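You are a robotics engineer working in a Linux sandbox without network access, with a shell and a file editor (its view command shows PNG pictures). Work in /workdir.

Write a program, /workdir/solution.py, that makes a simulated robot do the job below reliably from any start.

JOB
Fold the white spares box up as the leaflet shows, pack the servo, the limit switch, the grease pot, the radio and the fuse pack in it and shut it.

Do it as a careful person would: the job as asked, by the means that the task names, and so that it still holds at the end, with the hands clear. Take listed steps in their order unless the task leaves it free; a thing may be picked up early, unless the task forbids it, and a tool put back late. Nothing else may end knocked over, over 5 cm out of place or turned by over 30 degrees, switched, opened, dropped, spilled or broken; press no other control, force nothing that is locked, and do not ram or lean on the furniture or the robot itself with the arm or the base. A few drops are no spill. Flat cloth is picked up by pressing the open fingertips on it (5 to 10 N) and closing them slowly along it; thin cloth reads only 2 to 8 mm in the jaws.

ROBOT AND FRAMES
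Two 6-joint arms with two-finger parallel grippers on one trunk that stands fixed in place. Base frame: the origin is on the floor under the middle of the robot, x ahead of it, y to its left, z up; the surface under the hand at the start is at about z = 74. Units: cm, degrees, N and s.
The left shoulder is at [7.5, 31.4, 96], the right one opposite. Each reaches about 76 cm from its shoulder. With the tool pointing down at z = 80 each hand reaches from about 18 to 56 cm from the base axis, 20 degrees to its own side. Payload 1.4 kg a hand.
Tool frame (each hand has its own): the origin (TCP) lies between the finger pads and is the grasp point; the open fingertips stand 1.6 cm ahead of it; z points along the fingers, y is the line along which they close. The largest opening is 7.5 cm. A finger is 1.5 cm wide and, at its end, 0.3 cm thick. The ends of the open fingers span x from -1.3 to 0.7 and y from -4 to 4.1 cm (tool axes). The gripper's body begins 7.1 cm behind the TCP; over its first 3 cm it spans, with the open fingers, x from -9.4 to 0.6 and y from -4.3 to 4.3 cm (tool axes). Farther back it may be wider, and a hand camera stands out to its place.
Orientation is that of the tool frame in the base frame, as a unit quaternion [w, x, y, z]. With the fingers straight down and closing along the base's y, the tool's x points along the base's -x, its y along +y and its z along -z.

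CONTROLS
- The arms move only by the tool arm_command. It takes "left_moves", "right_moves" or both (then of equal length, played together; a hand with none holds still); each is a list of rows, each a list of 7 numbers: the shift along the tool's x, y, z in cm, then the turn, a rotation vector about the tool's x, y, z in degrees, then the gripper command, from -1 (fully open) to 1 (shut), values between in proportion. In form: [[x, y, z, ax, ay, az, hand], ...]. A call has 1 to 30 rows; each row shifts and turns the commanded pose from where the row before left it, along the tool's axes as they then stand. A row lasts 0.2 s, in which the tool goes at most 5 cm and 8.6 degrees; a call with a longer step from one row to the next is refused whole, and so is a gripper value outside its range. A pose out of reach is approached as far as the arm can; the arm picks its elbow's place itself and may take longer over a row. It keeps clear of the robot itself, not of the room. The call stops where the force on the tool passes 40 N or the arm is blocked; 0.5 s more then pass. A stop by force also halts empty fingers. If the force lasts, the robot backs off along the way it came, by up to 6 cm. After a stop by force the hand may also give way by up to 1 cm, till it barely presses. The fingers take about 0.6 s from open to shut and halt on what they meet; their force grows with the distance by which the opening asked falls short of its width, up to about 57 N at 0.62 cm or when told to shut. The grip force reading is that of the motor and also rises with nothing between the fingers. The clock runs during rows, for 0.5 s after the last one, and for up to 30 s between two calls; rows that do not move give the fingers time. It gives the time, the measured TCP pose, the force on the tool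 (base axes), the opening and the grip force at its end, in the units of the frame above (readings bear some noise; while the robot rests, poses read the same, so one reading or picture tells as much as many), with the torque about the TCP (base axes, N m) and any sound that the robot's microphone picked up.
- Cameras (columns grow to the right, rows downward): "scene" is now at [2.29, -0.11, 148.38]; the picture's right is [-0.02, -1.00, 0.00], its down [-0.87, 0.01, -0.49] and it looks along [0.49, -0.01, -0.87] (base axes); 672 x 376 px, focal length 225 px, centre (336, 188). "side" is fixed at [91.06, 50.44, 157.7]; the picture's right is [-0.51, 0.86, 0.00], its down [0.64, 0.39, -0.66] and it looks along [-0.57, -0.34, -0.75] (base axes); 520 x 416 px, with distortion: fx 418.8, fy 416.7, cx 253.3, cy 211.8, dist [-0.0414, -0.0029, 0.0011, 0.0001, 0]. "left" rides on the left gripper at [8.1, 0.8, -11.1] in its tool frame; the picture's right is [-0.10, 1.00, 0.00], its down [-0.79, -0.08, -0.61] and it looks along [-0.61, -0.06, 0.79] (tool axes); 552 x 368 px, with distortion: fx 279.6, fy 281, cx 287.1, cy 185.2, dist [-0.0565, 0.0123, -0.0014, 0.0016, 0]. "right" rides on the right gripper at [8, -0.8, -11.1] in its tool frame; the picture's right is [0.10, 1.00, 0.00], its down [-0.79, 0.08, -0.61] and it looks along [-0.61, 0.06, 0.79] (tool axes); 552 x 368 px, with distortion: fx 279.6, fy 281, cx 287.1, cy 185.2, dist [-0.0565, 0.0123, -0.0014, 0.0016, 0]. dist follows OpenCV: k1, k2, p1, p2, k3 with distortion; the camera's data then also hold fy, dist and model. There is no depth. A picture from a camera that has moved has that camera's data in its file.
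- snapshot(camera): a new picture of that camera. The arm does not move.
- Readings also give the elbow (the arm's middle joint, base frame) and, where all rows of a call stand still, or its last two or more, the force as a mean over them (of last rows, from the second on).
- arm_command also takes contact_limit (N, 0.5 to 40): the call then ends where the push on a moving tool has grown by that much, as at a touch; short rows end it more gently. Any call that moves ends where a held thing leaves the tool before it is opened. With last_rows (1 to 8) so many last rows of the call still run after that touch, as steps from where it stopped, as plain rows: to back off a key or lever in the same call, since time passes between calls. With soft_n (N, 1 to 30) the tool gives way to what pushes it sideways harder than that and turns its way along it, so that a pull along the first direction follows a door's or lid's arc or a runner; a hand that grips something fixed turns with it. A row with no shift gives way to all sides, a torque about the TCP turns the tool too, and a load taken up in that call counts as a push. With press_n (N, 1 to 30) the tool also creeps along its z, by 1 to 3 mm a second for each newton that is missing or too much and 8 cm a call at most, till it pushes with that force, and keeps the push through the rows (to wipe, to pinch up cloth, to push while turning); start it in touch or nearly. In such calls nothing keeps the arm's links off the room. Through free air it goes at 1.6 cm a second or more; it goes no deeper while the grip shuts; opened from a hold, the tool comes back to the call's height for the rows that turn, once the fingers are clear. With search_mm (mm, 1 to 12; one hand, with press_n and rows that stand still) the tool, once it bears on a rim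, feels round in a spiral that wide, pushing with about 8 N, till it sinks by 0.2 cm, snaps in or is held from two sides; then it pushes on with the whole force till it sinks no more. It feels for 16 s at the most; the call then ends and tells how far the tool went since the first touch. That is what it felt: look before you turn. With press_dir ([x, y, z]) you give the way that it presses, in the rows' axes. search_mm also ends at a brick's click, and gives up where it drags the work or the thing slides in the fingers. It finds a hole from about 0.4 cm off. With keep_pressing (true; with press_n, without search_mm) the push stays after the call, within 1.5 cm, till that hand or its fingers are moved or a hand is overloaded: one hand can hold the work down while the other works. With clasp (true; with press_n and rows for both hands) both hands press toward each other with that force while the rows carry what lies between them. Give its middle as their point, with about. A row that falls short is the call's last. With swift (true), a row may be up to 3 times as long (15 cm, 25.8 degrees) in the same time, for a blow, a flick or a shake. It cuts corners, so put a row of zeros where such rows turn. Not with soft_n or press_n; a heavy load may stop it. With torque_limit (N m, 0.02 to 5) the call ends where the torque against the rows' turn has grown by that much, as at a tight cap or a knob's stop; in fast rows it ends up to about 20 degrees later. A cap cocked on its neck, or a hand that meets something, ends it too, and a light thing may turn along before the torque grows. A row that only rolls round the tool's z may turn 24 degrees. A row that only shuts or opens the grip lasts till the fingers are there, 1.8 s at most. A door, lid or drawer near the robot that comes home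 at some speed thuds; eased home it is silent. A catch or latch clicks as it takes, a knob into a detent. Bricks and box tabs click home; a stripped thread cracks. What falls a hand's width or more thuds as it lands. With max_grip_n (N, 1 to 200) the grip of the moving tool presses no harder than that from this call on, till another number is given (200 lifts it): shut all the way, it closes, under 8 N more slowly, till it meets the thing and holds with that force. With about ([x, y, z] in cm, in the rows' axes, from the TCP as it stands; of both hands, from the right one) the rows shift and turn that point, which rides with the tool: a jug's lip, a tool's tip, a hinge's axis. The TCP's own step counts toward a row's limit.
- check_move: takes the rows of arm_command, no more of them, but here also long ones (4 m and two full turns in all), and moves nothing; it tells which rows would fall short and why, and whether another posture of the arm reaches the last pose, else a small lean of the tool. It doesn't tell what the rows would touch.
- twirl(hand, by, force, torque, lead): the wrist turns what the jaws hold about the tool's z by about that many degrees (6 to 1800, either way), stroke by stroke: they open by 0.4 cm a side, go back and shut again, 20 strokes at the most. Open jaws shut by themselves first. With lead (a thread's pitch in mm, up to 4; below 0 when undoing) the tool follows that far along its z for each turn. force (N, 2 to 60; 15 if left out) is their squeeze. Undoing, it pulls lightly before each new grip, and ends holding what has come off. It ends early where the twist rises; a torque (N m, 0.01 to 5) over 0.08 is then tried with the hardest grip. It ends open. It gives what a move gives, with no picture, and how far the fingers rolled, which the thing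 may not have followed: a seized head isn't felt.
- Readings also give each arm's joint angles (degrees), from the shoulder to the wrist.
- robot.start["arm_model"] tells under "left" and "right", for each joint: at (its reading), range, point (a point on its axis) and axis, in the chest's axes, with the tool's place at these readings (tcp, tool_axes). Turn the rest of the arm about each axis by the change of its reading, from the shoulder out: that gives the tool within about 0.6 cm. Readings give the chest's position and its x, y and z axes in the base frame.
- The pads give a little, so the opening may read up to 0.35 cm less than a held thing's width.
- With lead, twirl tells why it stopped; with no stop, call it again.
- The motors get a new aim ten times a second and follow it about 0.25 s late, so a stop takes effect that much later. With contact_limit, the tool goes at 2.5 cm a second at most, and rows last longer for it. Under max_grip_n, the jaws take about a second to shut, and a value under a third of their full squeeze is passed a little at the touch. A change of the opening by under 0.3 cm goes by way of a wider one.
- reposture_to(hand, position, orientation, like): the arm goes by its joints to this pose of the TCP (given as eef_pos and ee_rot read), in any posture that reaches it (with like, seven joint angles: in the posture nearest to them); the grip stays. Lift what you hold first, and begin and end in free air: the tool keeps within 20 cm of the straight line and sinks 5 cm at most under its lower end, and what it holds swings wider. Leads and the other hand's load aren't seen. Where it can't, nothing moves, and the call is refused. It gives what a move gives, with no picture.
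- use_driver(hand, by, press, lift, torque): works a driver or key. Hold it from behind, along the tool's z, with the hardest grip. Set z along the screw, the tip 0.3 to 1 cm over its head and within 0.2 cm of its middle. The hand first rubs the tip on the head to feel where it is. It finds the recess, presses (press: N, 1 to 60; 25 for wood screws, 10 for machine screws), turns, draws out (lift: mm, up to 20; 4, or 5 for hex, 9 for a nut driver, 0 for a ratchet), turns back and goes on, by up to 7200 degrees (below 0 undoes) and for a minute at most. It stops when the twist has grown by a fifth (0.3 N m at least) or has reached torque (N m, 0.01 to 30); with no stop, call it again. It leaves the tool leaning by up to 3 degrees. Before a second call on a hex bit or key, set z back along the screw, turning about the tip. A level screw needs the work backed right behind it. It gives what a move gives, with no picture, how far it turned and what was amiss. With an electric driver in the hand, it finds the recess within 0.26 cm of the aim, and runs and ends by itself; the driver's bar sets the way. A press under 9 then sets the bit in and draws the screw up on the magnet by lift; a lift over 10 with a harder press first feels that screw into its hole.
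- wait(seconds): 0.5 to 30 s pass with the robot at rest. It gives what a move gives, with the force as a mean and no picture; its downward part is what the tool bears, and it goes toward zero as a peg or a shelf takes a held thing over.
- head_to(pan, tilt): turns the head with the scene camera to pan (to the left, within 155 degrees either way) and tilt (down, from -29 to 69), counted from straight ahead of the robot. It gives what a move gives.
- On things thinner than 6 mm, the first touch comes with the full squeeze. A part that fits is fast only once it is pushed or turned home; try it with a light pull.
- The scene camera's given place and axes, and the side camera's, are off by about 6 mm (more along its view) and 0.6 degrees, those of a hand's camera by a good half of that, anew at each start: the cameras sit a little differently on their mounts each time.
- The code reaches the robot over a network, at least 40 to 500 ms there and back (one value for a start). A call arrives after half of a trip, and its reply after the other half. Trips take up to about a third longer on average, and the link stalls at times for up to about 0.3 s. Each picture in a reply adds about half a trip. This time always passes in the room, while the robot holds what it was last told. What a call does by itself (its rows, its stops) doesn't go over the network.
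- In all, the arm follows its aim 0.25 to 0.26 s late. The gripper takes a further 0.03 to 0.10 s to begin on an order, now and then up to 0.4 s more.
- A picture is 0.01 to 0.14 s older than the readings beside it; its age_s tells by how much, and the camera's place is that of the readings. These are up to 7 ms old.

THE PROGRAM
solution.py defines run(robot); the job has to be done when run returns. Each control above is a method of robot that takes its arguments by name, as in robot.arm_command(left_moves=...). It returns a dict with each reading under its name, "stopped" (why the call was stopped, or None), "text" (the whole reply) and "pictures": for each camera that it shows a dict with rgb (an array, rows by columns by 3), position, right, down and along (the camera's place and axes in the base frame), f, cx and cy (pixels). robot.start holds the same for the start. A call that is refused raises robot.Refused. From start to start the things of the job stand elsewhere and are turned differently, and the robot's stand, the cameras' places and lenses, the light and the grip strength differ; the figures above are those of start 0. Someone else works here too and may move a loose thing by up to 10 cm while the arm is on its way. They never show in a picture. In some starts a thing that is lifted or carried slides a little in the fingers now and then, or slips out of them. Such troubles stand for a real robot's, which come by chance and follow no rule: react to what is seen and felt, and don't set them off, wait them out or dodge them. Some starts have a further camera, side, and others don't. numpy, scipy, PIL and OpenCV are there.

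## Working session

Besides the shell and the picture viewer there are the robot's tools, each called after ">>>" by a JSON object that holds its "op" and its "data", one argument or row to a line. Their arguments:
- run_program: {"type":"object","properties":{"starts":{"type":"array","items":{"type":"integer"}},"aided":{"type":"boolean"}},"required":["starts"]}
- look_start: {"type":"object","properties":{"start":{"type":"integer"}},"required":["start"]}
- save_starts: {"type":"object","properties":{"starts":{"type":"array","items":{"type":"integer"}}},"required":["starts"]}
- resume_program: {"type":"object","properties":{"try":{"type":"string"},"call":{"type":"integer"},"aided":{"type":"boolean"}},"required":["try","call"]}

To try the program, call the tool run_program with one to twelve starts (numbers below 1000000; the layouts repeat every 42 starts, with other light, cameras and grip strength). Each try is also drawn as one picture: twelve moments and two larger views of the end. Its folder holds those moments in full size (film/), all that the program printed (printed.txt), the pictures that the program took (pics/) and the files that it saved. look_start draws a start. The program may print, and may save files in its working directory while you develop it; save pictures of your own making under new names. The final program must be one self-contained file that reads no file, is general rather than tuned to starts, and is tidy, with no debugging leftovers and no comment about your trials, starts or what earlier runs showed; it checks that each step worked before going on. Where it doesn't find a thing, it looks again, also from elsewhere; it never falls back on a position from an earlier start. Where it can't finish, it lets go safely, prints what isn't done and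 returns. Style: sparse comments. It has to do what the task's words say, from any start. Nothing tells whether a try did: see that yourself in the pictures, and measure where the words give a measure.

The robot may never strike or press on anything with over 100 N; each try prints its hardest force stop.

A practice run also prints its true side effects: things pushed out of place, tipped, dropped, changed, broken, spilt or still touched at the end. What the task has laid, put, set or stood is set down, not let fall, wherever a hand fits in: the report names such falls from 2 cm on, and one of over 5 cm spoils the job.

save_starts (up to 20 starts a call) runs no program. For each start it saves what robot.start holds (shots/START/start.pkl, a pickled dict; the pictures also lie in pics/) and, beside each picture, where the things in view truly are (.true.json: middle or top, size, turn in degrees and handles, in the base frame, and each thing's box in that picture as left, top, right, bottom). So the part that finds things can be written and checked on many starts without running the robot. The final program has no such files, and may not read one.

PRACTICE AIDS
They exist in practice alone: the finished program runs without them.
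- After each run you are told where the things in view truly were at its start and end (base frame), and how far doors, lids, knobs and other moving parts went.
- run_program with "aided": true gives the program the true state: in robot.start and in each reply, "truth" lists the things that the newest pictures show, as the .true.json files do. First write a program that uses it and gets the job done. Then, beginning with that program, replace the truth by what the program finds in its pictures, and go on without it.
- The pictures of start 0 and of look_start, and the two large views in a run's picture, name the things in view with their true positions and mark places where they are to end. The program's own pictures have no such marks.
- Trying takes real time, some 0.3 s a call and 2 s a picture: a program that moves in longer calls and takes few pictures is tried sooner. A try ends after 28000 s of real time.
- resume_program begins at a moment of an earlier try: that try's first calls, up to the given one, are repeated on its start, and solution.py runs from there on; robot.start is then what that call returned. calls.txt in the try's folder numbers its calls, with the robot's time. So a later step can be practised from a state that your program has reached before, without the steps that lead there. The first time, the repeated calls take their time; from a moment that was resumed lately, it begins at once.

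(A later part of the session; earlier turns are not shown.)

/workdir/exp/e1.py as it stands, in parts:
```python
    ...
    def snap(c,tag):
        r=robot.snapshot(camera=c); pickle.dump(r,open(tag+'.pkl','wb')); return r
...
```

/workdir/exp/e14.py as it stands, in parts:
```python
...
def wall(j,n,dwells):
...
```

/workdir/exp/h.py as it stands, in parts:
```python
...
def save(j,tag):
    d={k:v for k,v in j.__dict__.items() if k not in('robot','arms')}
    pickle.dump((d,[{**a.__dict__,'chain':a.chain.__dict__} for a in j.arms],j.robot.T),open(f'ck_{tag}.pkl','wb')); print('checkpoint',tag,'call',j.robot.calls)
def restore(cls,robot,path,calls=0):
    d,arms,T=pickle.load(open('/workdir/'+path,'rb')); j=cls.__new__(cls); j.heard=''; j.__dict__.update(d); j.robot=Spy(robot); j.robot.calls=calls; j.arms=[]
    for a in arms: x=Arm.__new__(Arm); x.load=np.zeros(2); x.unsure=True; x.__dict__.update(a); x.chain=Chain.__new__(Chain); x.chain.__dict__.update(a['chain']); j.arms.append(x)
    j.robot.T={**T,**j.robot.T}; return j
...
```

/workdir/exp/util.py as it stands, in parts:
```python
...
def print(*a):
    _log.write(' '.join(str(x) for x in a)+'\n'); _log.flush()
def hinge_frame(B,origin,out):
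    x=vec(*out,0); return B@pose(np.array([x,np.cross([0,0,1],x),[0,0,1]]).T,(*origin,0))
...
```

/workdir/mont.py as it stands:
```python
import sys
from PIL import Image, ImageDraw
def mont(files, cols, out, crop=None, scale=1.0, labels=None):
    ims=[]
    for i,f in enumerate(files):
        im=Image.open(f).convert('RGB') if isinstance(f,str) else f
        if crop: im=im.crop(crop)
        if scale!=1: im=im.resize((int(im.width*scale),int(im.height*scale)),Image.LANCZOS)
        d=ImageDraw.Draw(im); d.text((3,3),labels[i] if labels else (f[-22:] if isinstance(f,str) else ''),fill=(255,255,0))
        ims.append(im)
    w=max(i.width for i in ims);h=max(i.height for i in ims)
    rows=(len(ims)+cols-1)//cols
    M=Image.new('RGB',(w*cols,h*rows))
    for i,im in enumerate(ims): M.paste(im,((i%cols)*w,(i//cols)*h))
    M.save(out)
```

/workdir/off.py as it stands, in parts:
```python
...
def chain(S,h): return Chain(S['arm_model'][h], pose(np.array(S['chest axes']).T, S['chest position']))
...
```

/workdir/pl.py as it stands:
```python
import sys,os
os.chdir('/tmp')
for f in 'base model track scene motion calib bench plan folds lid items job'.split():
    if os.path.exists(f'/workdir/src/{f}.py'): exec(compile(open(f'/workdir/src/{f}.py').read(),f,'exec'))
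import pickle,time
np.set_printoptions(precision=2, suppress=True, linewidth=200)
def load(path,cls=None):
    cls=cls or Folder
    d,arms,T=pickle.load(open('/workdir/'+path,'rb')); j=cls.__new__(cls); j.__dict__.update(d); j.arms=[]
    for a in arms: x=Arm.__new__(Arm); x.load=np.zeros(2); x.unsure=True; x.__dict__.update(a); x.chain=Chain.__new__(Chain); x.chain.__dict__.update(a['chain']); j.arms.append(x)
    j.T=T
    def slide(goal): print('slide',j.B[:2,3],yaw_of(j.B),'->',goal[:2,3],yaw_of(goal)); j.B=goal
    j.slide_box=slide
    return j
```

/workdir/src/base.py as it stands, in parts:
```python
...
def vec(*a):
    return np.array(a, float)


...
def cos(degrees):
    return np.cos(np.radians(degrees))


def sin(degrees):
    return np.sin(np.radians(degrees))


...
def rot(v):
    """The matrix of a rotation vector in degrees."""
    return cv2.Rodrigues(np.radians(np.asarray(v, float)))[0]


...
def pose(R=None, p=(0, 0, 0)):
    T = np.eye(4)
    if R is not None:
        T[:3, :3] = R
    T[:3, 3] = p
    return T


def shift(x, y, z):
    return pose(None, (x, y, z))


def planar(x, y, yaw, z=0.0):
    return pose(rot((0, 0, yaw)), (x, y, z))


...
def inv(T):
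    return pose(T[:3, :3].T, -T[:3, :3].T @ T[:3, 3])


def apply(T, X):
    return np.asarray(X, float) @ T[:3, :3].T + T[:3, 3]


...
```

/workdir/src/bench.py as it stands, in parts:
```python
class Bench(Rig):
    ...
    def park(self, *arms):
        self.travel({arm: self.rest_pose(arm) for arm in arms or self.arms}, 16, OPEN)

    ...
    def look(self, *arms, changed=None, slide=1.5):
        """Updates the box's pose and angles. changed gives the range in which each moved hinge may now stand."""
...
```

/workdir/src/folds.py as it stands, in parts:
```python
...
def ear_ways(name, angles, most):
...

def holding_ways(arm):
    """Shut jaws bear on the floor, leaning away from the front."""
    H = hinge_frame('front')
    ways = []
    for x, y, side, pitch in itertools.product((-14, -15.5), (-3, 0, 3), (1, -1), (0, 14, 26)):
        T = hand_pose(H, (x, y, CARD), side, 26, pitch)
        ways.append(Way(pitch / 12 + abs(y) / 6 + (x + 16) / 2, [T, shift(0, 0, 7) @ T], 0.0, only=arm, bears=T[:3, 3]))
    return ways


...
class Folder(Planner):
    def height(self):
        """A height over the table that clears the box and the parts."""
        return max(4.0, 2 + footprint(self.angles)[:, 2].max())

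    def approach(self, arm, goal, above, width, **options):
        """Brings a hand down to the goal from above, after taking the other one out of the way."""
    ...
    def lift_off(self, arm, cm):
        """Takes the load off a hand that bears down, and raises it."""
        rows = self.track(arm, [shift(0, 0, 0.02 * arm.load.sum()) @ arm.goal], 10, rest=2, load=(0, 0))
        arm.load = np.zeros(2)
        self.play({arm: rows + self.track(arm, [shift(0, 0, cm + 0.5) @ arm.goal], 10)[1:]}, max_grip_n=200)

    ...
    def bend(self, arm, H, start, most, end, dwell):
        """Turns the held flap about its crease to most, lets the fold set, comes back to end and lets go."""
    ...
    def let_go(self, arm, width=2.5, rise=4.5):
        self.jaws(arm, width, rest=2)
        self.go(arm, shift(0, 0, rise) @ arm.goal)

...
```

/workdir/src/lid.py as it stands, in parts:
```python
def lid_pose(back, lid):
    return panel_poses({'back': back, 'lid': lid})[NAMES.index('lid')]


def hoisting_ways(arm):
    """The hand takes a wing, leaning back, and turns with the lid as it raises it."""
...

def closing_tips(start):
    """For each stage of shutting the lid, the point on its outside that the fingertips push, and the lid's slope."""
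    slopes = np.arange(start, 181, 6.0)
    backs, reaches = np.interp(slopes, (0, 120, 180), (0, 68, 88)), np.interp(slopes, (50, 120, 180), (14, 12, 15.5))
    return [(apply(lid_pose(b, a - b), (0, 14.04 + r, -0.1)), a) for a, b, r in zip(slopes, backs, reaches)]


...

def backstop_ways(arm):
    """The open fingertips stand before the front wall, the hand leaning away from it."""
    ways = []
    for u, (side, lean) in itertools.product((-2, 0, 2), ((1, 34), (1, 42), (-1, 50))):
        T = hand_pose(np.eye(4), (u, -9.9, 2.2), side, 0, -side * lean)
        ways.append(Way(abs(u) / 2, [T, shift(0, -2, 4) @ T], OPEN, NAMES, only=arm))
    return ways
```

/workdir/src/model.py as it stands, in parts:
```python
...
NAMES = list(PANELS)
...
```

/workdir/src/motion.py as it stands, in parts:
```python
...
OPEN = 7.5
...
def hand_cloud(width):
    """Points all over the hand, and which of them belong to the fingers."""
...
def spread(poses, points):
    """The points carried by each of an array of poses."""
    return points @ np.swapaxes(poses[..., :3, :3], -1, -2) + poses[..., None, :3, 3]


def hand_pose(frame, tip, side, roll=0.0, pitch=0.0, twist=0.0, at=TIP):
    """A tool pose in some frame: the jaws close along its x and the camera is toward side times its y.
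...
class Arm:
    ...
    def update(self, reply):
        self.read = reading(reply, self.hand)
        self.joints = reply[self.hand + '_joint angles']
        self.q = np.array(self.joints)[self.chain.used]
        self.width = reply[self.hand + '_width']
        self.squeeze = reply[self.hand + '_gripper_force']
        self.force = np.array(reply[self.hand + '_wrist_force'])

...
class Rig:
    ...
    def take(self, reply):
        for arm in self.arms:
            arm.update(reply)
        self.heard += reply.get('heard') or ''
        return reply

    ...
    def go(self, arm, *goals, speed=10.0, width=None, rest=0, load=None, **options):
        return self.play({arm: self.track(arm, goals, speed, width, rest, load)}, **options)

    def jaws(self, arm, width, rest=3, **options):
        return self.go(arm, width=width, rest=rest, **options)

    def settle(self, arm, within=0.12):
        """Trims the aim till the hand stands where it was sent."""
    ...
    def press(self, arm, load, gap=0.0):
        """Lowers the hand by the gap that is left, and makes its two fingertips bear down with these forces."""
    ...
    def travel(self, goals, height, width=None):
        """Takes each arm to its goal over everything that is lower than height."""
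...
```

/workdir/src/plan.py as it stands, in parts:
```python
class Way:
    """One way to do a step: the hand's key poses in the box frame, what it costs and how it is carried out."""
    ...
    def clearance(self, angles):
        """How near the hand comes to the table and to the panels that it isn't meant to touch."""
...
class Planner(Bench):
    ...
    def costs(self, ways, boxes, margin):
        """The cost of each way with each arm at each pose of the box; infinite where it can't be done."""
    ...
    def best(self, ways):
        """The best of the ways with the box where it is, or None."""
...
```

```bash
cd /workdir; ./lg; cut -c1-170 runs/058_start13/trace.txt; ./show -q; ls runs/058_start13/pics | tr '\n' ' '
```

```text
/workdir/runs/058_start13
[738 369r] look   B=(36.9,0.6,-20.9) true(37.9,0.5,-21) flap=89/90? wing+=87/86? wing-=84/86? share 0.92
Tue Dec 22 13:21:20 2026
95 [-8.3  20.28  3.62]
[758 404r] look  back,lid B=(37.7,0.2,-17.3) true(38.6,0.1,-18) lid=31/32? flap=90/90? wing+=88/86? wing-=84/86? share 0.87
checkpoint hoisted call 759
close 2.0
   !! 764 None left hand out of reach, approached as far as the arm can: row 15 (row 15: joint 4 at its end (1 is at the shoulder); short by 0.8 cm and 0.0 degrees)
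   !! 766 None left hand out of reach, approached as far as the arm can: row 8 (row 8: joint 4 at its end (1 is at the shoulder); short by 0.8 cm and 0.0 degrees)
   !! 768 None left hand out of reach, approached as far as the arm can: row 9 (row 9: joint 4 at its end (1 is at the shoulder); short by 1.2 cm and 0.0 degrees)
Tue Dec 22 13:22:57 2026
739 travel<approach        -0,0,90,86,86,75,64 |l p-9.9,23.7,9.02 e-0.3,0.1,0.2 w3.04 g0 F-1,0,3 |r p6.0,-49.8,22.98 e-0.2,-0.1,-0.0 w7.49 g0 F1,-1,0 
740 travel<approach        -0,0,90,86,86,75,64 |l p-8.6,19.6,5.46 e-0.3,0.1,0.2 w3.04 g0 F-0,-0,2 
741 approach<<module>      -0,0,90,86,86,75,64 |l p-8.6,19.5,2.47 e-0.3,0.0,0.2 w3.04 g0 F0,0,2 
742 settle<approach        -0,0,90,86,86,75,64 |l p-8.3,19.5,2.24 e-0.0,0.0,-0.1 w3.04 g0 F-6,-2,3 
743 <module><_run_code     -0,0,90,86,89,75,64 |l p-8.2,19.5,2.25 e0.1,0.0,-0.1 w0.18 g53 F0,-0,1 
744 <module><_run_code     6,7,90,86,89,75,64 |l p-8.3,18.1,4.31 e0.0,-0.5,-0.1 w0.18 g53 F5,1,-1 
745 <module><_run_code     8,19,90,86,89,75,64 |l p-8.1,16.6,5.94 e0.2,-0.8,-0.4 w0.18 g53 F1,-1,-3 
746 <module><_run_code     8,34,90,86,89,75,64 |l p-7.9,14.8,7.43 e0.4,-0.8,-0.4 w0.18 g53 F-6,2,1 
747 <module><_run_code     8,48,90,86,88,75,64 |l p-7.9,13.1,8.35 e0.4,-0.6,-0.4 w0.18 g53 F-5,3,1 
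748 <module><_run_code     8,64,90,86,88,75,64 |l p-7.9,11.1,8.63 e0.4,-0.5,-0.6 w0.18 g53 F-4,4,1 
749 <module><_run_code     9,76,90,86,87,75,64 |l p-8.1,9.0,9.01 e0.2,-0.5,-0.2 w0.18 g53 F0,1,15 
750 <module><_run_code     10,75,90,86,87,75,66 |l p-8.4,9.0,9.29 e-0.1,-0.5,0.0 w0.18 g53 F-2,1,12 
753 <module><_run_code     4,50,90,86,86,75,66 |l p-8.4,14.7,8.49 e-0.1,0.2,0.1 w0.18 g53 F5,-2,-2 
754 <module><_run_code     -1,32,90,86,86,75,66 |l p-8.3,14.5,8.35 e0.0,0.0,-0.1 w2.50 g0 F2,-1,-1 
755 <module><_run_code     -1,32,90,86,86,75,66 |l p-7.6,13.1,11.92 e0.7,-0.1,-0.3 w2.50 g0 F1,-0,-3 
756 travel<park            -1?,32?,90?,86?,86?,75?,66? |l p-27.2,39.8,22.67 e-0.1,0.2,-0.1 w7.50 g0 F-1,0,-3 
757 travel<park            -1?,32?,90?,86?,86?,75?,66? |l p-28.1,40.3,22.98 e-0.1,0.3,-0.0 w7.50 g0 F1,-0,-3 
760 travel<approach        -1,32?,90?,86?,86?,75,66 |l p-26.3,42.1,23.01 e-0.0,0.3,0.0 w7.50 g0 F2,1,-1 |r p-0.2,-10.4,8.88 e-0.2,-0.5,-0.3 w7.49 g0 F1,-1,3 
761 travel<approach        -1,32?,90?,86?,86?,75,66 |r p-0.1,-10.2,6.00 e-0.1,-0.3,-0.2 w7.49 g0 F-0,1,3 
762 approach<<module>      -1,32?,90?,86?,86?,75,66 |r p-0.2,-10.2,2.13 e-0.2,-0.3,-0.1 w7.49 g0 F0,0,4 
763 settle<approach        -1,32?,90?,86?,86?,75,66 |r p0.0,-9.8,2.15 e0.0,0.1,-0.0 w7.49 g0 F-2,-3,4 
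764 travel<<module>        -1?,32,90,86,86,75?,66? |l p-1.9,30.3,12.46 e-1.9,-0.3,0.7 w4.99 g0 F1,1,-1 |r p0.0,-9.8,2.17 e0.0,0.1,-0.0 w7.49 g0 F-1,-2,4 
765 pin_aim<travel         -1?,32,90,86,86,75?,66? |l p-1.8,30.4,12.48 e0.1,0.1,0.0 w4.99 g0 F-3,-3,1 
766 travel<<module>        -1?,32,90,86,86,75?,66? |l p-2.0,30.1,12.53 e-2.0,-0.4,0.8 w4.99 g0 F-9,-5,-1 
767 pin_aim<travel         -1?,32,90,86,86,75?,66? |l p-1.9,30.2,12.55 e0.0,0.0,0.0 w4.99 g0 F-1,-1,1 
768 travel<<module>        -1?,32,90,86,86,75?,66? |l p-1.3,30.3,11.95 e-1.3,-0.3,0.2 w4.99 g0 F-8,-7,1 
769 <module><_run_code     -1?,22,140,86,86,75?,66? |l p-2.1,26.0,7.83 e-2.1,-0.5,0.6 w4.99 g0 F7,6,-2 |r p0.0,-9.8,2.13 e0.0,0.1,-0.1 w7.49 g0 F-1,-2,2 
770 settle<<module>        -1?,18,136,86,86,75?,66? |l p-0.6,26.6,7.26 e-0.6,-0.0,-0.0 w5.00 g0 F-7,-3,2 
771 settle<<module>        -1?,18,136,86,86,75?,66? |l p-0.5,26.5,7.30 e-0.5,-0.1,0.0 w4.96 g0 F-8,-2,2 
772 settle<<module>        -1?,18,136,86,86,75?,66? 
773 <module><_run_code     -1?,20,114,86,86,75?,66? |l p-0.4,25.5,8.57 e-0.4,-0.3,-0.3 w4.96 g0 F5,4,-2 
774 <module><_run_code     -1?,23,93,86,86,75?,66? |l p-0.4,24.6,9.97 e-0.4,-0.3,-0.4 w4.96 g0 F7,7,-2 
775 <module><_run_code     -1?,24,91,86,86,75?,66? |l p-0.5,23.6,11.41 e-0.5,-0.2,-0.3 w4.96 g0 F4,2,-2 
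776 <module><_run_code     -1?,24,91,86,86,75?,66? |l p-0.3,22.5,12.75 e-0.3,-0.2,-0.3 w4.96 g0 F7,5,-2 
777 <module><_run_code     -1?,24,91,86,86,75?,66? |l p-0.5,21.0,13.78 e-0.5,-0.2,-0.3 w4.96 g0 F8,5,-1 
779 <module><_run_code     -1?,24,91,86,86,75?,66? |l p-0.5,19.4,14.67 e-0.5,-0.3,-0.2 w4.96 g0 F8,6,-2 
780 <module><_run_code     -1?,24,91,86,86,75?,66? |l p-0.5,17.9,15.44 e-0.5,-0.4,-0.2 w4.96 g0 F7,4,-0 
781 <module><_run_code     -1?,24,91,86,86,75?,66? |l p-0.7,16.2,15.94 e-0.7,-0.5,-0.2 w4.96 g0 F7,3,-0 
782 <module><_run_code     -1?,24,91,86?,86,75?,66 |l p-0.5,14.7,16.32 e-0.5,-0.4,-0.2 w4.96 g0 F6,3,-2 
783 <module><_run_code     -1?,24,91?,86?,86,75,66 |l p-0.5,13.0,16.60 e-0.5,-0.5,-0.1 w4.96 g0 F8,3,-0 
785 <module><_run_code     -1?,24,91?,86?,86,75,66 |l p-0.5,11.5,16.69 e-0.5,-0.4,-0.1 w4.96 g0 F7,3,-1 
786 <module><_run_code     -2,24?,91?,86?,86,75,66 |l p-0.5,9.9,16.72 e-0.5,-0.6,0.0 w4.96 g0 F7,2,-1 
787 <module><_run_code     -2,24?,91?,86?,86,75,66 |l p-0.5,8.5,16.51 e-0.5,-0.5,0.0 w4.96 g0 F7,3,1 
788 <module><_run_code     -2,24?,91?,86?,86,75,66 |l p-0.5,6.9,16.15 e-0.5,-0.6,0.0 w4.96 g0 F4,2,-2 
789 <module><_run_code     -2,24?,91?,86?,86,75,66 |l p-0.6,5.5,15.69 e-0.6,-0.6,0.1 w4.96 g0 F4,1,-1 
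791 <module><_run_code     -2,24?,91?,86?,86,75,66 |l p-0.5,4.1,15.21 e-0.5,-0.6,0.1 w4.96 g0 F4,1,-0 
792 <module><_run_code     -2,24?,91?,86?,86,75,66 |l p-0.5,2.8,14.73 e-0.5,-0.5,-0.0 w4.96 g0 F5,1,-0 
793 <module><_run_code     -2,24?,91?,86?,86,75,66 |l p-0.5,1.4,14.26 e-0.5,-0.5,0.1 w4.96 g0 F3,0,0 
794 <module><_run_code     -2,24?,91?,86?,86,75,66 |l p-0.5,0.0,13.72 e-0.5,-0.5,0.2 w4.96 g0 F0,1,2 
795 <module><_run_code     -2,24?,91?,86?,86,75,66 |l p-0.5,-1.3,12.87 e-0.5,-0.5,0.2 w4.96 g0 F0,1,3 
797 <module><_run_code     -2,24?,91?,86?,86,75,66 |l p-0.6,-2.5,11.73 e-0.6,-0.5,0.1 w4.96 g0 F-4,2,2 
798 <module><_run_code     -2,24?,91?,86?,86?,75,66 |l p-0.5,-3.7,10.72 e-0.5,-0.5,0.2 w4.96 g0 F-0,1,3 
799 <module><_run_code     -2,24?,91?,86?,86?,75,66 |l p-0.4,-4.7,9.43 e-0.4,-0.6,0.2 w4.96 g0 F0,-0,3 
800 <module><_run_code     -2,24?,91?,86?,86?,75,66 |l p-0.5,-5.5,8.01 e-0.5,-0.5,0.2 w4.96 g0 F-2,1,2 
801 <module><_run_code     -2,24?,91?,86?,86?,75,66 |l p-0.4,-6.2,6.57 e-0.4,-0.4,0.2 w4.96 g0 F1,1,3 
805 press<<module>         -2,24?,91?,86?,86?,75,66 |l p-0.3,-6.1,5.98 e-0.3,-0.4,0.1 w4.96 g0 F-4,2,2 
806 press<<module>         -2,24?,91?,86?,86?,75,66 |l p-0.5,-5.1,4.46 e-0.5,0.7,-1.3 w4.96 g0 F-6,2,3 
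807 press<<module>         -2,24?,91?,86?,86?,75,66 |l p-0.5,-5.0,4.25 e-0.5,0.7,-1.3 w4.96 g0 F-1,0,3 
808 press<<module>         -2,24?,91?,86?,86?,75,66 |l p-0.6,-5.0,3.95 e-0.6,0.7,-1.4 w4.96 g0 F-4,1,3 
809 press<<module>         -2,24?,91?,86?,86?,75,66 |l p-0.6,-5.0,3.64 e-0.6,0.7,-1.4 w4.96 g0 F-6,2,2 
810 <module><_run_code     -2,24?,91?,86?,86?,75,66 |l p-0.6,-5.1,3.65 e-0.6,0.7,-1.4 w4.96 g0 F-2,1,1 
813 lift_off<<module>      -2,24?,91?,86?,86?,75,66 |l p0.0,-6.2,11.15 e0.0,-0.5,-0.4 w4.96 g0 F1,0,-3 
814 <module><_run_code     -2,24?,91?,86?,86?,75,66 |l p-0.1,-6.2,11.19 e-0.1,-0.4,-0.4 w4.96 g0 F-0,1,-3 
/workdir/runs/058_start13
795_side.json 795_side.png 796_scene.json 796_scene.png 809_side.json 809_side.png 810_scene.json 810_scene.png 816_scene.json 816_scene.png 817_side.json 817_side.png 836_side.json 836_side.png 842_side.json 842_side.png 848_side.json 848_side.png 854_side.json 854_side.png 860_side.json 860_side.png 861_side.json 861_side.png 862_scene.json 862_scene.png 869_side.json 869_side.png 870_scene.json 870_scene.png 873_side.json 873_side.png 874_scene.json 874_scene.png 
```

```bash
cd /workdir && python3 - <<'E'
from mont import *
d='runs/058_start13/pics/'
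f=['795_side','796_scene','809_side','810_scene','817_side','836_side']
mont([Image.open(d+x+'.png') for x in f],3,'v/a.png',labels=f,scale=0.9)
E
```

```text
(no output)
```

View /workdir/v/a.png

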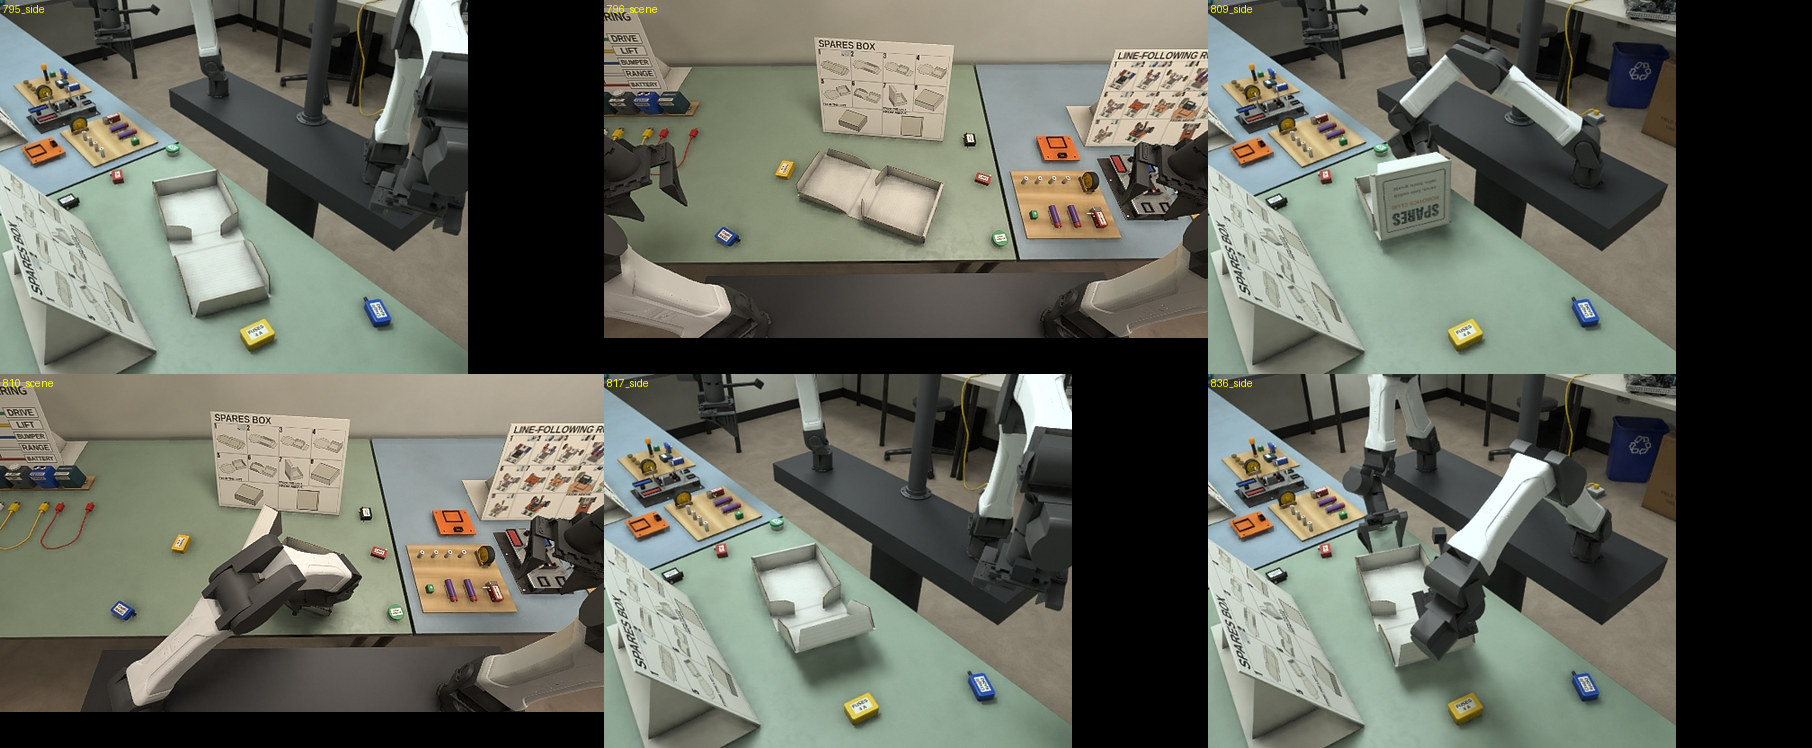

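```bash
cd /workdir && for r in 037 038 039; do grep -E 'bent|ear' runs/${r}_start13/log.txt | cut -c1-260 | tail -12; done; python3 - <<'E'
import pickle
d=pickle.load(open('/workdir/runs/058_start13/data.pkl','rb')); print(type(d), list(d)[:20] if isinstance(d,dict) else len(d))
E
python3 -c "
import json
for t in json.load(open('/workdir/shots/13/pics/000_scene.true.json')) if 0 else []: print(t)
"; ls shots/13 shots/13/pics
```

```text
   bent 134,80/53/0.21/2
[245 436s] look left back ear+ B=(38.4,0.8,18.9) true(39.6,0.7,18) side+=79/80 back ear+=76/77 side-=79/79 share 0.68
   bent 134,78/53/0.21/8
[257 464s] look right front ear- B=(38.2,1.3,23.1) true(39.3,1.2,22) side+=80/80 back ear+=76/77 side-=80/78 front ear-=2/77 share 0.63
[268 484s] look left  B=(38.9,1.1,5.6) true(39.6,1.3,5) side+=80/80 back ear+=76/77 side-=81/77 front ear-=2/77 share 0.62
   bent 121,79/53/0.20/-2
[282 517s] look right back ear- B=(36.6,-1.3,-13.7) true(37.5,-1.7,-14) side+=80/80 back ear+=76/77 side-=81/79 front ear-=2/77 back ear-=63/64 share 0.76
   bent 119,80/53/0.20/1
[295 542s] look right front ear+ B=(39.6,0.6,-29.2) true(40.8,0.4,-30) side+=79/80 front ear+=68/67 back ear+=76/77 side-=81/79 front ear-=2/77 back ear-=63/64? share 0.61
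checkpoint ears call 295
shots/13:
pics
start.pkl

shots/13/pics:
000_left.json
000_left.png
000_left.true.json
000_right.json
000_right.png
000_right.true.json
000_scene.json
000_scene.png
000_scene.true.json
000_side.json
000_side.png
000_side.true.jsonTraceback (most recent call last):
  File "<stdin>", line 2, in <module>
FileNotFoundError: [Errno 2] No such file or directory: '/workdir/runs/058_start13/data.pkl'
```

```bash
cd /workdir && python3 - <<'E'
s=open('src/lid.py').read()
a=s.index('def closing_tips'); b=s.index('def backstop_ways')
s=s[:a]+'''def closing_stages(start):
    """For each stage of shutting the lid: its slope, its pose, and the point on its outside that the fingertips push."""
    slopes = np.linspace(start, 180, 23)
    backs, reaches = np.interp(slopes, (0, 120, 180), (0, 68, 88)), np.interp(slopes, (50, 120, 180), (15, 12, 15.5))
    lids = np.array([lid_pose(b, a - b) for a, b in zip(slopes, backs)])
    return slopes, lids, np.array([apply(T, (0, 14.04 + r, -0.1)) for T, r in zip(lids, reaches)])


def closing_ways(arm, start):
    """Shut jaws go under the lid's end from behind, and follow it over."""
    slopes, lids, tips = closing_stages(start)
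    cloud = hand_cloud(0.0)[0]
    cloud = cloud[cloud[:, 2] < 0]
    ways = []
    for twist, side, lean, last, u in itertools.product((-60, -30, 0, 30, 60), (1, -1), (52, 44, 36), (0, 20), (-3, 0, 3)):
        poses = np.array([pose(rot((-np.interp(a, (80, 170), (lean, last)), 0, 0)), tip + (u, 0, 0))
                          @ hand_pose(np.eye(4), (0, 0, 0), side, twist=twist) for a, tip in zip(slopes, tips)])
        Q = spread(np.linalg.inv(lids[1:]) @ poses[1:], cloud)
        if np.maximum(-Q[..., 2], np.minimum(Q[..., 1] - 32, 9)).min() > 0.2:
            entry = shift(0, 5, 0) @ poses[0]
            ways.append(Way(abs(u) / 3 + (52 - lean) / 16, [shift(0, 0, 8) @ entry, entry, *poses], 0.0, NAMES, only=arm, fixed=[0, 1]))
    return ways


'''+s[b:]
open('src/lid.py','w').write(s)
E
cat > /tmp/t1.py <<'E'
exec(open('/workdir/pl.py').read())
j=load('runs/057_start13/ck_flaps.pkl'); L,R=j.arms
j.loose={}
print(L.chain.lo,L.chain.hi)
for name,ws in (('close',closing_ways(L,40)),):
    ws=[w for w in ws if w.clearance({**j.angles,'back':24,'lid':24})>0.7]; w=j.best(ws); print(name,len(ws),w and (w.cost,w.poses[0][:3,3],w.poses[0][:3,2],w.poses[0][:3,0],w.poses[-1][:3,2]))
    for yaw in (-30,-15,0,15,30):
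        boxes=np.array([planar(x,y,yaw,74) for x in (34,38,42,46,50) for y in (-10,-5,0,5,10,15)])
        c=j.costs(ws,boxes,3).min((1,2)).reshape(5,6)
        print(yaw,' / '.join(''.join('.' if not np.isfinite(v) else str(min(9,int(v))) for v in r) for r in c))
for n in ('back ear+','back ear-'):
    ws=[w for w in ear_ways(n,j.angles,160) if w.clearance(j.angles)>0.7]
    for w in ws: w.only=L
    w=j.best(ws); print(n,len(ws),w and w.cost)
E
python3 /tmp/t1.py
```

```text
[-148.  -88.    2.  -88.    2. -118.] [173. 118. 175.  88. 178. 118.]
close 0 NoneTraceback (most recent call last):
  File "/tmp/t1.py", line 9, in <module>
    c=j.costs(ws,boxes,3).min((1,2)).reshape(5,6)
      ~~~~~~~~~~~~~~~~~~~~~~~^^^^^^^
    return umr_minimum(a, axis, None, out, keepdims, initial, where)
ValueError: zero-size array to reduction operation minimum which has no identity
```

```bash
cd /workdir && python3 - <<'E'
s=open('src/lid.py').read()
s=s.replace("""    cloud = hand_cloud(0.0)[0]
    cloud = cloud[cloud[:, 2] < 0]
""","""    cloud, finger = hand_cloud(0.0)
""").replace("if np.maximum(-Q[..., 2], np.minimum(Q[..., 1] - 32, 9)).min() > 0.2:","if (np.maximum(-Q[..., 2], Q[..., 1] - 31.5) > np.where(finger, -1.3, 1)).all():")
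open('src/lid.py','w').write(s)
E
python3 /tmp/t1.py
```

```text
[-148.  -88.    2.  -88.    2. -118.] [173. 118. 175.  88. 178. 118.]
close 180 None
-30 ...... / ...... / ...... / ...... / ......
-15 13.... / 3..... / ...... / ...... / ......
0 0012.. / 0013.. / 1024.. / 313... / .3....
15 111113 / 000013 / 100014 / .10014 / .3002.
30 ...... / .....4 / 232211 / .11000 / ..1000
back ear+ 10 0.0
back ear- 10 0.0
```

```bash
cd /workdir && python3 - <<'E'
s=open('src/lid.py').read()
a=s.index('def closing_stages'); b=s.index('def backstop_ways')
s=s[:a]+'''def closing_ways(arm, start):
    """Shut jaws go behind the lid's end and follow it over. They slide toward the hinge, and then toward the flap."""
    slopes = np.linspace(start, 180, 23)
    backs, reaches = np.interp(slopes, (0, 120, 180), (0, 68, 88)), np.interp(slopes, (75, 120, 180), (2.5, 5, 1.8))
    lids = np.array([lid_pose(b, a - b) for a, b in zip(slopes, backs)])
    cloud, finger = hand_cloud(0.0)
    ways = []
    for twist, side, first, last, u in itertools.product((-90, -45, 0, 45), (1, -1), (40, 27, 15), (0, 20), (-3, 0, 3)):
        poses = []
        for slope, lid, reach in zip(slopes, lids, reaches):
            lean = np.interp(slope, (90, 170), (first, last))
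            along = max(slope, 90 - lean)
            tip = apply(lid, (u, 31.35, 0)) - reach * vec(0, cos(along), sin(along))
            tip += np.interp(slope + lean, (90, 120), (0.6, 0.1)) * vec(0, sin(along), -cos(along))
            poses.append(pose(rot((-lean, 0, 0)), tip) @ hand_pose(np.eye(4), (0, 0, 0), side, twist=twist))
        Q = spread(np.linalg.inv(lids) @ poses, cloud)
        if (np.maximum(-Q[..., 2], Q[..., 1] - 31.4) > np.where(finger, -0.7, 1)).all():
            entry = shift(0, 3.5, 0) @ poses[0]
            ways.append(Way(abs(u) / 3 + (40 - first) / 20, [shift(0, 0, 6) @ entry, entry, *poses], 0.0, NAMES, only=arm,
                            fixed=[0, 1], slopes=slopes))
    return ways


def steadying_ways(arm):
    """The jaws take the front wall."""
    ways = []
    for u, side, pitch in itertools.product((-4, 0, 4), (1, -1), (-12, 0, 12, 24)):
        T = hand_pose(hinge_frame('front'), (-0.34, u, 3.6), side, 0, pitch)
        ways.append(Way(abs(u) / 4 + abs(pitch) / 12, [T, shift(0, 0, 3) @ T], 3.0, NAMES, only=arm))
    return ways


'''+s[b:]
open('src/lid.py','w').write(s)
s=open('src/folds.py').read()
s=s.replace('''def holding_ways(arm):
    """Shut jaws bear on the floor, leaning away from the front."""
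    H = hinge_frame('front')''','''def holding_ways(arm, end='front'):
    """Shut jaws bear on the floor, leaning away from that end of the box."""
    H = hinge_frame(end)''')
open('src/folds.py','w').write(s)
E
cat >> /tmp/t1.py <<'E'
for name,ws in (('hold',holding_ways(R,'back')),('steady',steadying_ways(R))):
    ws=[w for w in ws if w.clearance(j.angles)>0.7]; w=j.best(ws); print(name,len(ws),w and (w.cost,w.poses[0][:3,3]))
E
python3 /tmp/t1.py
```

```text
[-148.  -88.    2.  -88.    2. -118.] [173. 118. 175.  88. 178. 118.]
close 90 (2.25, array([-3.  , 31.03, 17.89]), array([-0.  , -0.26, -0.97]), array([ 0.  , -0.97,  0.26]), array([-0.  , -0.34, -0.94]))
-30 44.... / ...... / ...... / ...... / ......
-15 001224 / 12234. / 344... / ...... / ......
0 000011 / 000012 / 100122 / .11234 / ..244.
15 111110 / 000000 / 000000 / 300001 / .31001
30 ...... / 3.3333 / 421110 / .20000 / .30000
back ear+ 10 0.0
back ear- 10 0.0
hold 0 None
steady 24 (0.0, array([ 0.2 , -8.81,  5.12]))
```

```bash
cd /workdir && cat > exp/e32.py <<'E'
def steady(j,way):
    j.approach(way.arm,j.B@way.poses[0],3,3.0); j.jaws(way.arm,0,rest=4,max_grip_n=200); way.arm.busy=True
def ok(j,ws): return j.best([w for w in ws if w.clearance(j.angles)>0.7])
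@guarded
def run(robot):
    j=restore(Folder,robot,'runs/057_start13/ck_flaps.pkl',737); L,R=j.arms
    for a in j.arms: a.update(j.robot.last); a.busy=False
    j.loose={}
    j.look(slide=2.5); print(time.ctime())
    j.watch=('back','lid','flap','wing+','wing-','back ear+','back ear-'); j.frame=np.eye(4)
    steady(j,ok(j,steadying_ways(R)))
    for n in ('back ear+','back ear-'):
        ws=ear_ways(n,j.angles,160)
        for w in ws: w.only=L
        way=ok(j,ws)
        j.approach(L,j.B@way.poses[0],3,3.0); j.jaws(L,0,rest=4,max_grip_n=200)
        j.bend(L,way.H,j.angles[n],160,92,4)
        j.look(L,changed={n:(40,120)})
    j.let_go(R,3.0); R.busy=False
    save(j,'ears2')
    way=ok(j,hoisting_ways(L)); print(way.most,way.poses[0][:3,3])
    j.approach(L,j.B@way.poses[0],3,3.0)
    j.jaws(L,0,rest=4,max_grip_n=200)
    grip=inv(j.B)@L.goal
    for a in np.linspace(0,way.most,7)[1:]:
        j.go(L,j.B@lid_pose(.55*a,.45*a)@grip,speed=6)
    j.take(j.robot.wait(seconds=5)); snap(j,'side')
    j.go(L,*[j.B@lid_pose(.55*a,.45*a)@grip for a in np.linspace(way.most,0.55*way.most,5)[1:]],speed=6)
    j.jaws(L,2.5,rest=2); j.go(L,L.goal@shift(0,0,-4))
    j.park(L)
    j.look(changed={'back':(0,60),'lid':(0,60)},slide=2.5); snap(j,'side')
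    save(j,'hoisted')
    if j.angles['back']<10: return
    way=ok(j,closing_ways(L,j.angles['back']+j.angles['lid']-2)); print('close',way and way.cost)
    if not way: return
    steady(j,ok(j,steadying_ways(R)))
    P=j.B@way.poses
    j.travel({L:P[0]},j.height(),0.0)
    j.go(L,P[1],speed=8); j.settle(L)
    held=True
    for k,(T,slope) in enumerate(zip(P[2:],way.slopes)):
        if slope>118 and held:
            held=False; j.jaws(R,3,rest=2); j.go(R,shift(0,0,2.5)@R.goal); j.go(R,j.B@shift(0,-6,0)@inv(j.B)@R.goal)
            stop=j.best(backstop_ways(R)); j.go(R,(j.B@stop.poses[1],OPEN),j.B@stop.poses[0]); j.settle(R)
        j.go(L,T,speed=5)
        if k%5==4: snap(j,'side')
    snap(j,'side','scene')
    j.press(L,(4,4),0.3)
    j.take(j.robot.wait(seconds=5)); snap(j,'side')
    j.lift_off(L,6); j.take(j.robot.wait(seconds=3)); snap(j,'side','scene'); print(time.ctime())
E
./b2 exp/e32.py
```

```text
(no output)
```

>>> {"op": "resume_program", "data": {
  "try": "057_start13",
  "call": 737,
  "aided": true
}}

```text
start 13: the program ran to its end; ended at 1305 s after 49 calls; force stops 0; side effects: none; picture: runs/059_start13/film.png
truly, at the start (base frame, cm): white spares box middle [41.7, 1.5, 74.1], turned 18.0 degrees; servo middle [62.0, -21.9, 75.0], turned 0.0 degrees; white spares box inside top [41.7, 1.7, 74.3], turned 18.0 degrees; limit switch middle [46.9, -24.4, 74.9], turned -113.0 degrees; grease pot middle [27.3, -25.6, 75.2], turned -82.0 degrees; radio middle [28.4, 48.6, 75.0], turned -118.0 degrees; fuse pack middle [50.3, 37.4, 75.1], turned 163.0 degrees; white spares box left front ear middle [34.8, -13.0, 74.1], turned to -0.0 degrees (shut 90.0, open 0.0); white spares box wall top middle [46.1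, -12.2, 74.1], turned to -0.0 degrees (shut 90.0, open 0.0); white spares box inner wall middle [47.0, -14.8, 74.1], turned to 0.0 degrees (shut 90.0, open 0.0); white spares box front wall middle [45.3, -9.5, 74.1], turned to -0.0 degrees (shut 90.0, open 0.0); white spares box left side middle [31.2, -1.8, 74.1], turned to 0.0 degrees (shut 90.0, open 0.0); line sensor middle [34.0, -36.5, 75.8], turned -90.0 degrees; long spacer middle [45.0, -36.4, 76.3], turned -90.0 degrees; white spares box lid flap middle [31.6, 33.3, 74.1], turned to 0.0 degrees (shut 90.0, open 0.0); white spares box right front ear middle [55.9, -6.3, 74.1], turned to -0.0 degrees (shut 90.0, open 0.0)
truly, at the end (base frame, cm): white spares box middle [38.7, 0.3, 74.1], turned -18.0 degrees; servo middle [62.0, -21.9, 75.0], turned 0.0 degrees; white spares box inside top [38.8, 0.5, 74.3], turned -18.0 degrees; limit switch middle [46.9, -24.4, 74.9], turned -113.0 degrees; grease pot middle [27.3, -25.6, 75.2], turned -82.0 degrees; radio middle [28.4, 48.6, 75.0], turned -118.0 degrees; fuse pack middle [50.3, 38.0, 75.1], turned 169.0 degrees; battery cell middle [33.5, -48.0, 75.7], turned -90.0 degrees; gear motor middle [33.0, -54.5, 75.9], turned -90.0 degrees; battery cell middle [33.5, -42.5, 75.7], turned -90.0 degrees; line sensor middle [34.0, -36.5, 75.8], turned -90.0 degrees; parts board middle [38.5, -46.5, 75.0], turned -90.0 degrees; rover wheel middle [44.0, -55.5, 77.6], turned -172.0 degrees; long spacer middle [45.0, -49.0, 76.3], turned -90.0 degrees; long spacer middle [45.0, -44.8, 76.3], turned -90.0 degrees; long spacer middle [45.0, -40.6, 76.3], turned -90.0 degrees
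truly, parts that move: white spares box left front ear turns from 90 (shut) to 0 (open) degrees: -0 at the start, -0 to 89.9 on the way, 89.8 at the end; white spares box wall top turns from 90 (shut) to 0 (open) degrees: -0 at the start, -0 to 77.5 on the way, 74.2 at the end; white spares box inner wall turns from 90 (shut) to 0 (open) degrees: 0 at the start, 0 to 104.7 on the way, 104.6 at the end; white spares box front wall turns from 90 (shut) to 0 (open) degrees: -0 at the start, -0 to 90 on the way, 89.7 at the end; white spares box left side turns from 90 (shut) to 0 (open) degrees: 0 at the start, 0 to 89 on the way, 88.4 at the end; white spares box lid flap turns from 90 (shut) to 0 (open) degrees: 0 at the start, 0 to 90.4 on the way, 90.4 at the end; white spares box right front ear turns from 90 (shut) to 0 (open) degrees: -0 at the start, -0 to 89.6 on the way, 89.6 at the end; white spares box right side turns from 90 (shut) to 0 (open) degrees: 90.5 at the start, 88.8 to 91.2 on the way, 90.2 at the end
```

```bash
cd /workdir; ./lg; cut -c1-170 runs/059_start13/trace.txt | grep -v travel
```

```text
/workdir/runs/059_start13
[738 2r] look   B=(36.9,0.6,-20.9) true(37.9,0.5,-21) flap=89/90? wing+=87/86? wing-=84/86? share 0.90
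Tue Dec 22 13:30:47 2026
[753 40r] look left back ear+ B=(37.1,0.6,-20.5) true(38.0,0.6,-21) flap=89/90? wing+=87/86? wing-=84/86? share 0.86
[764 68r] look left back ear- B=(37.1,0.6,-20.8) true(38.0,0.5,-21) flap=89/90? wing+=88/86? wing-=85/86? share 0.87
checkpoint ears2 call 766
95 [-8.3  20.28  3.62]
[785 126r] look  back,lid B=(37.7,0.4,-17.3) true(38.7,0.3,-18) back=7/0? lid=22/29? flap=92/90? wing+=88/86? wing-=84/86? share 0.94
checkpoint hoisted call 786
740 approach<steady        -0,0?,90?,86?,86?,75,64 |r p-0.2,-8.8,3.83 e-0.2,-0.0,0.2 w3.04 g0 F-1,0,2 
741 settle<approach        -0,0?,90?,86?,86?,75,64 |r p-0.1,-8.7,3.61 e-0.1,0.1,0.0 w3.04 g0 F-0,0,2 
742 steady<<module>        -0,0?,90?,86?,86?,75,64 |r p-0.1,-8.7,3.58 e-0.1,0.1,-0.0 w0.85 g53 F-2,-3,2 
744 approach<<module>      -0,0?,90?,86,86?,75,64 |l p5.5,9.6,3.44 e-0.0,-0.1,0.4 w3.04 g0 F-1,-0,2 
745 settle<approach        -0,0?,90?,86,86?,75,64 |l p5.6,9.6,3.11 e0.1,-0.1,0.1 w3.04 g0 F-1,0,4 
746 <module><_run_code     0,0?,90?,86,86?,74,64 |l p5.3,9.8,2.64 e-0.2,0.1,-0.4 w0.21 g53 F-1,-0,1 |r p-0.0,-8.9,3.57 e-0.0,-0.1,-0.0 w0.84 g53 F1,2,3 
747 bend<<module>          -0,0?,90?,86,86?,146,64 |l p6.2,6.0,2.73 e-1.3,0.2,-0.3 w0.25 g53 F-4,2,-0 |r p0.0,-9.0,3.57 e0.0,-0.2,-0.0 w0.85 g53 F3,1,5 
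748 bend<<module>          -0,0?,90?,86,86?,146,64 |l p6.2,6.0,2.79 e-1.3,0.2,-0.3 w0.24 g54 F-6,2,0 |r p0.0,-9.0,3.57 e0.0,-0.2,-0.0 w0.85 g53 F2,1,2 
749 bend<<module>          -1,0?,90?,86,86?,93,64 |l p5.0,8.6,2.87 e-0.4,-0.1,-0.2 w0.18 g53 F-4,1,1 |r p0.1,-8.8,3.57 e0.1,0.0,-0.0 w0.85 g53 F1,1,3 
750 let_go<bend            -0,0?,90?,86,86?,86,64 |l p5.3,8.7,2.68 e-0.1,-0.0,-0.4 w2.51 g0 F-5,2,-1 
751 let_go<bend            -0,0?,90?,86,86?,86,64 |l p5.7,8.6,6.82 e0.3,-0.1,-0.7 w2.51 g0 F1,1,-3 
755 approach<<module>      -0,0?,90?,86?,86?,86,64 |l p-6.1,10.1,3.52 e-0.2,-0.1,0.3 w3.02 g0 F-1,-0,4 
756 settle<approach        -0,0?,90?,86?,86?,86,64 |l p-6.0,10.2,3.22 e-0.1,0.0,-0.0 w3.02 g0 F-6,0,2 
757 <module><_run_code     -0,0?,90?,86?,86?,86,65 |l p-5.9,10.2,3.17 e0.0,0.0,-0.1 w0.23 g53 F-6,-1,1 |r p-0.2,-8.8,3.57 e0.1,0.0,-0.0 w0.84 g53 F-1,0,3 
758 bend<<module>          0,0?,90?,86?,86?,86,159 |l p-7.5,5.8,3.24 e0.2,0.1,0.1 w0.21 g53 F4,2,6 |r p-0.2,-8.9,3.56 e0.1,0.0,-0.0 w0.84 g53 F1,-1,3 
759 bend<<module>          0,0?,90?,86?,86?,86,159 |l p-7.6,5.8,3.24 e0.1,0.1,0.1 w0.23 g53 F3,0,6 
760 bend<<module>          0,0?,90?,86?,86?,86,93 |l p-5.6,8.7,3.23 e-0.0,0.0,-0.0 w0.21 g54 F8,-1,4 
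761 let_go<bend            0,0?,90?,86?,86?,86,92 |l p-5.5,8.7,3.19 e0.1,0.1,-0.1 w2.51 g0 F1,-1,1 
762 let_go<bend            0,0?,90?,86?,86?,86,92 |l p-5.1,8.6,7.36 e0.5,-0.1,-0.4 w2.51 g0 F1,0,-3 
765 let_go<<module>        -0,0?,90?,86?,86?,86,92 |l p-5.4,8.6,7.43 e0.3,-0.0,-0.3 w2.51 g0 F1,-0,-3 |r p-0.1,-8.8,3.50 e0.1,0.1,-0.1 w2.98 g0 F-2,-4,2 
766 let_go<<module>        -0,0?,90?,86?,86?,86,92 |r p0.0,-8.7,7.58 e0.2,0.2,-0.5 w2.98 g0 F1,-0,-4 
769 approach<<module>      -0,0,90,86,86,86,92 |l p-8.5,19.5,2.53 e-0.2,0.0,0.2 w3.01 g0 F1,-1,2 
770 settle<approach        -0,0,90,86,86,86,92 |l p-8.4,19.5,2.26 e-0.1,0.0,-0.0 w3.01 g0 F-5,-2,2 
771 <module><_run_code     -0,0,90,86,89,86,92 |l p-8.3,19.6,2.25 e-0.0,0.1,-0.0 w0.20 g53 F-1,-1,2 
772 <module><_run_code     5,7,90,86,89,86,92 |l p-8.2,18.1,4.36 e0.1,-0.5,-0.1 w0.20 g53 F4,1,-1 
773 <module><_run_code     12,16,90,86,89,86,92 |l p-8.1,16.7,6.05 e0.2,-0.6,-0.3 w0.20 g53 F1,-0,-3 
774 <module><_run_code     12,30,90,86,89,86,92 |l p-7.9,15.0,7.49 e0.4,-0.7,-0.3 w0.20 g53 F-5,1,2 
775 <module><_run_code     12,45,90,86,88,86,92 |l p-8.0,13.0,8.26 e0.3,-0.6,-0.5 w0.20 g52 F-5,3,1 
776 <module><_run_code     11,61,90,86,88,86,92 |l p-8.0,11.1,8.74 e0.3,-0.5,-0.5 w0.20 g53 F-4,5,2 
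777 <module><_run_code     15,71,90,86,88,86,92 |l p-8.3,9.0,8.87 e0.0,-0.5,-0.4 w0.20 g53 F-3,3,9 
778 <module><_run_code     16,71,90,86,88,86,92 |l p-8.3,9.0,9.08 e-0.0,-0.5,-0.2 w0.20 g53 F-2,2,9 |r p6.1,-49.7,22.99 e0.1,0.1,-0.0 w7.49 g0 F2,-1,-0 
780 <module><_run_code     6,44,90,86,86,86,92 |l p-8.4,15.2,8.03 e-0.1,0.1,-0.1 w0.20 g53 F5,-2,-2 
781 <module><_run_code     0,29,90,86,86,86,92 |l p-8.4,15.1,7.98 e-0.1,0.0,-0.1 w2.52 g0 F2,-1,-1 
782 <module><_run_code     0,29,90,86,86,86,92 |l p-7.8,14.1,11.68 e0.5,0.0,-0.3 w2.52 g0 F0,1,-3 
```

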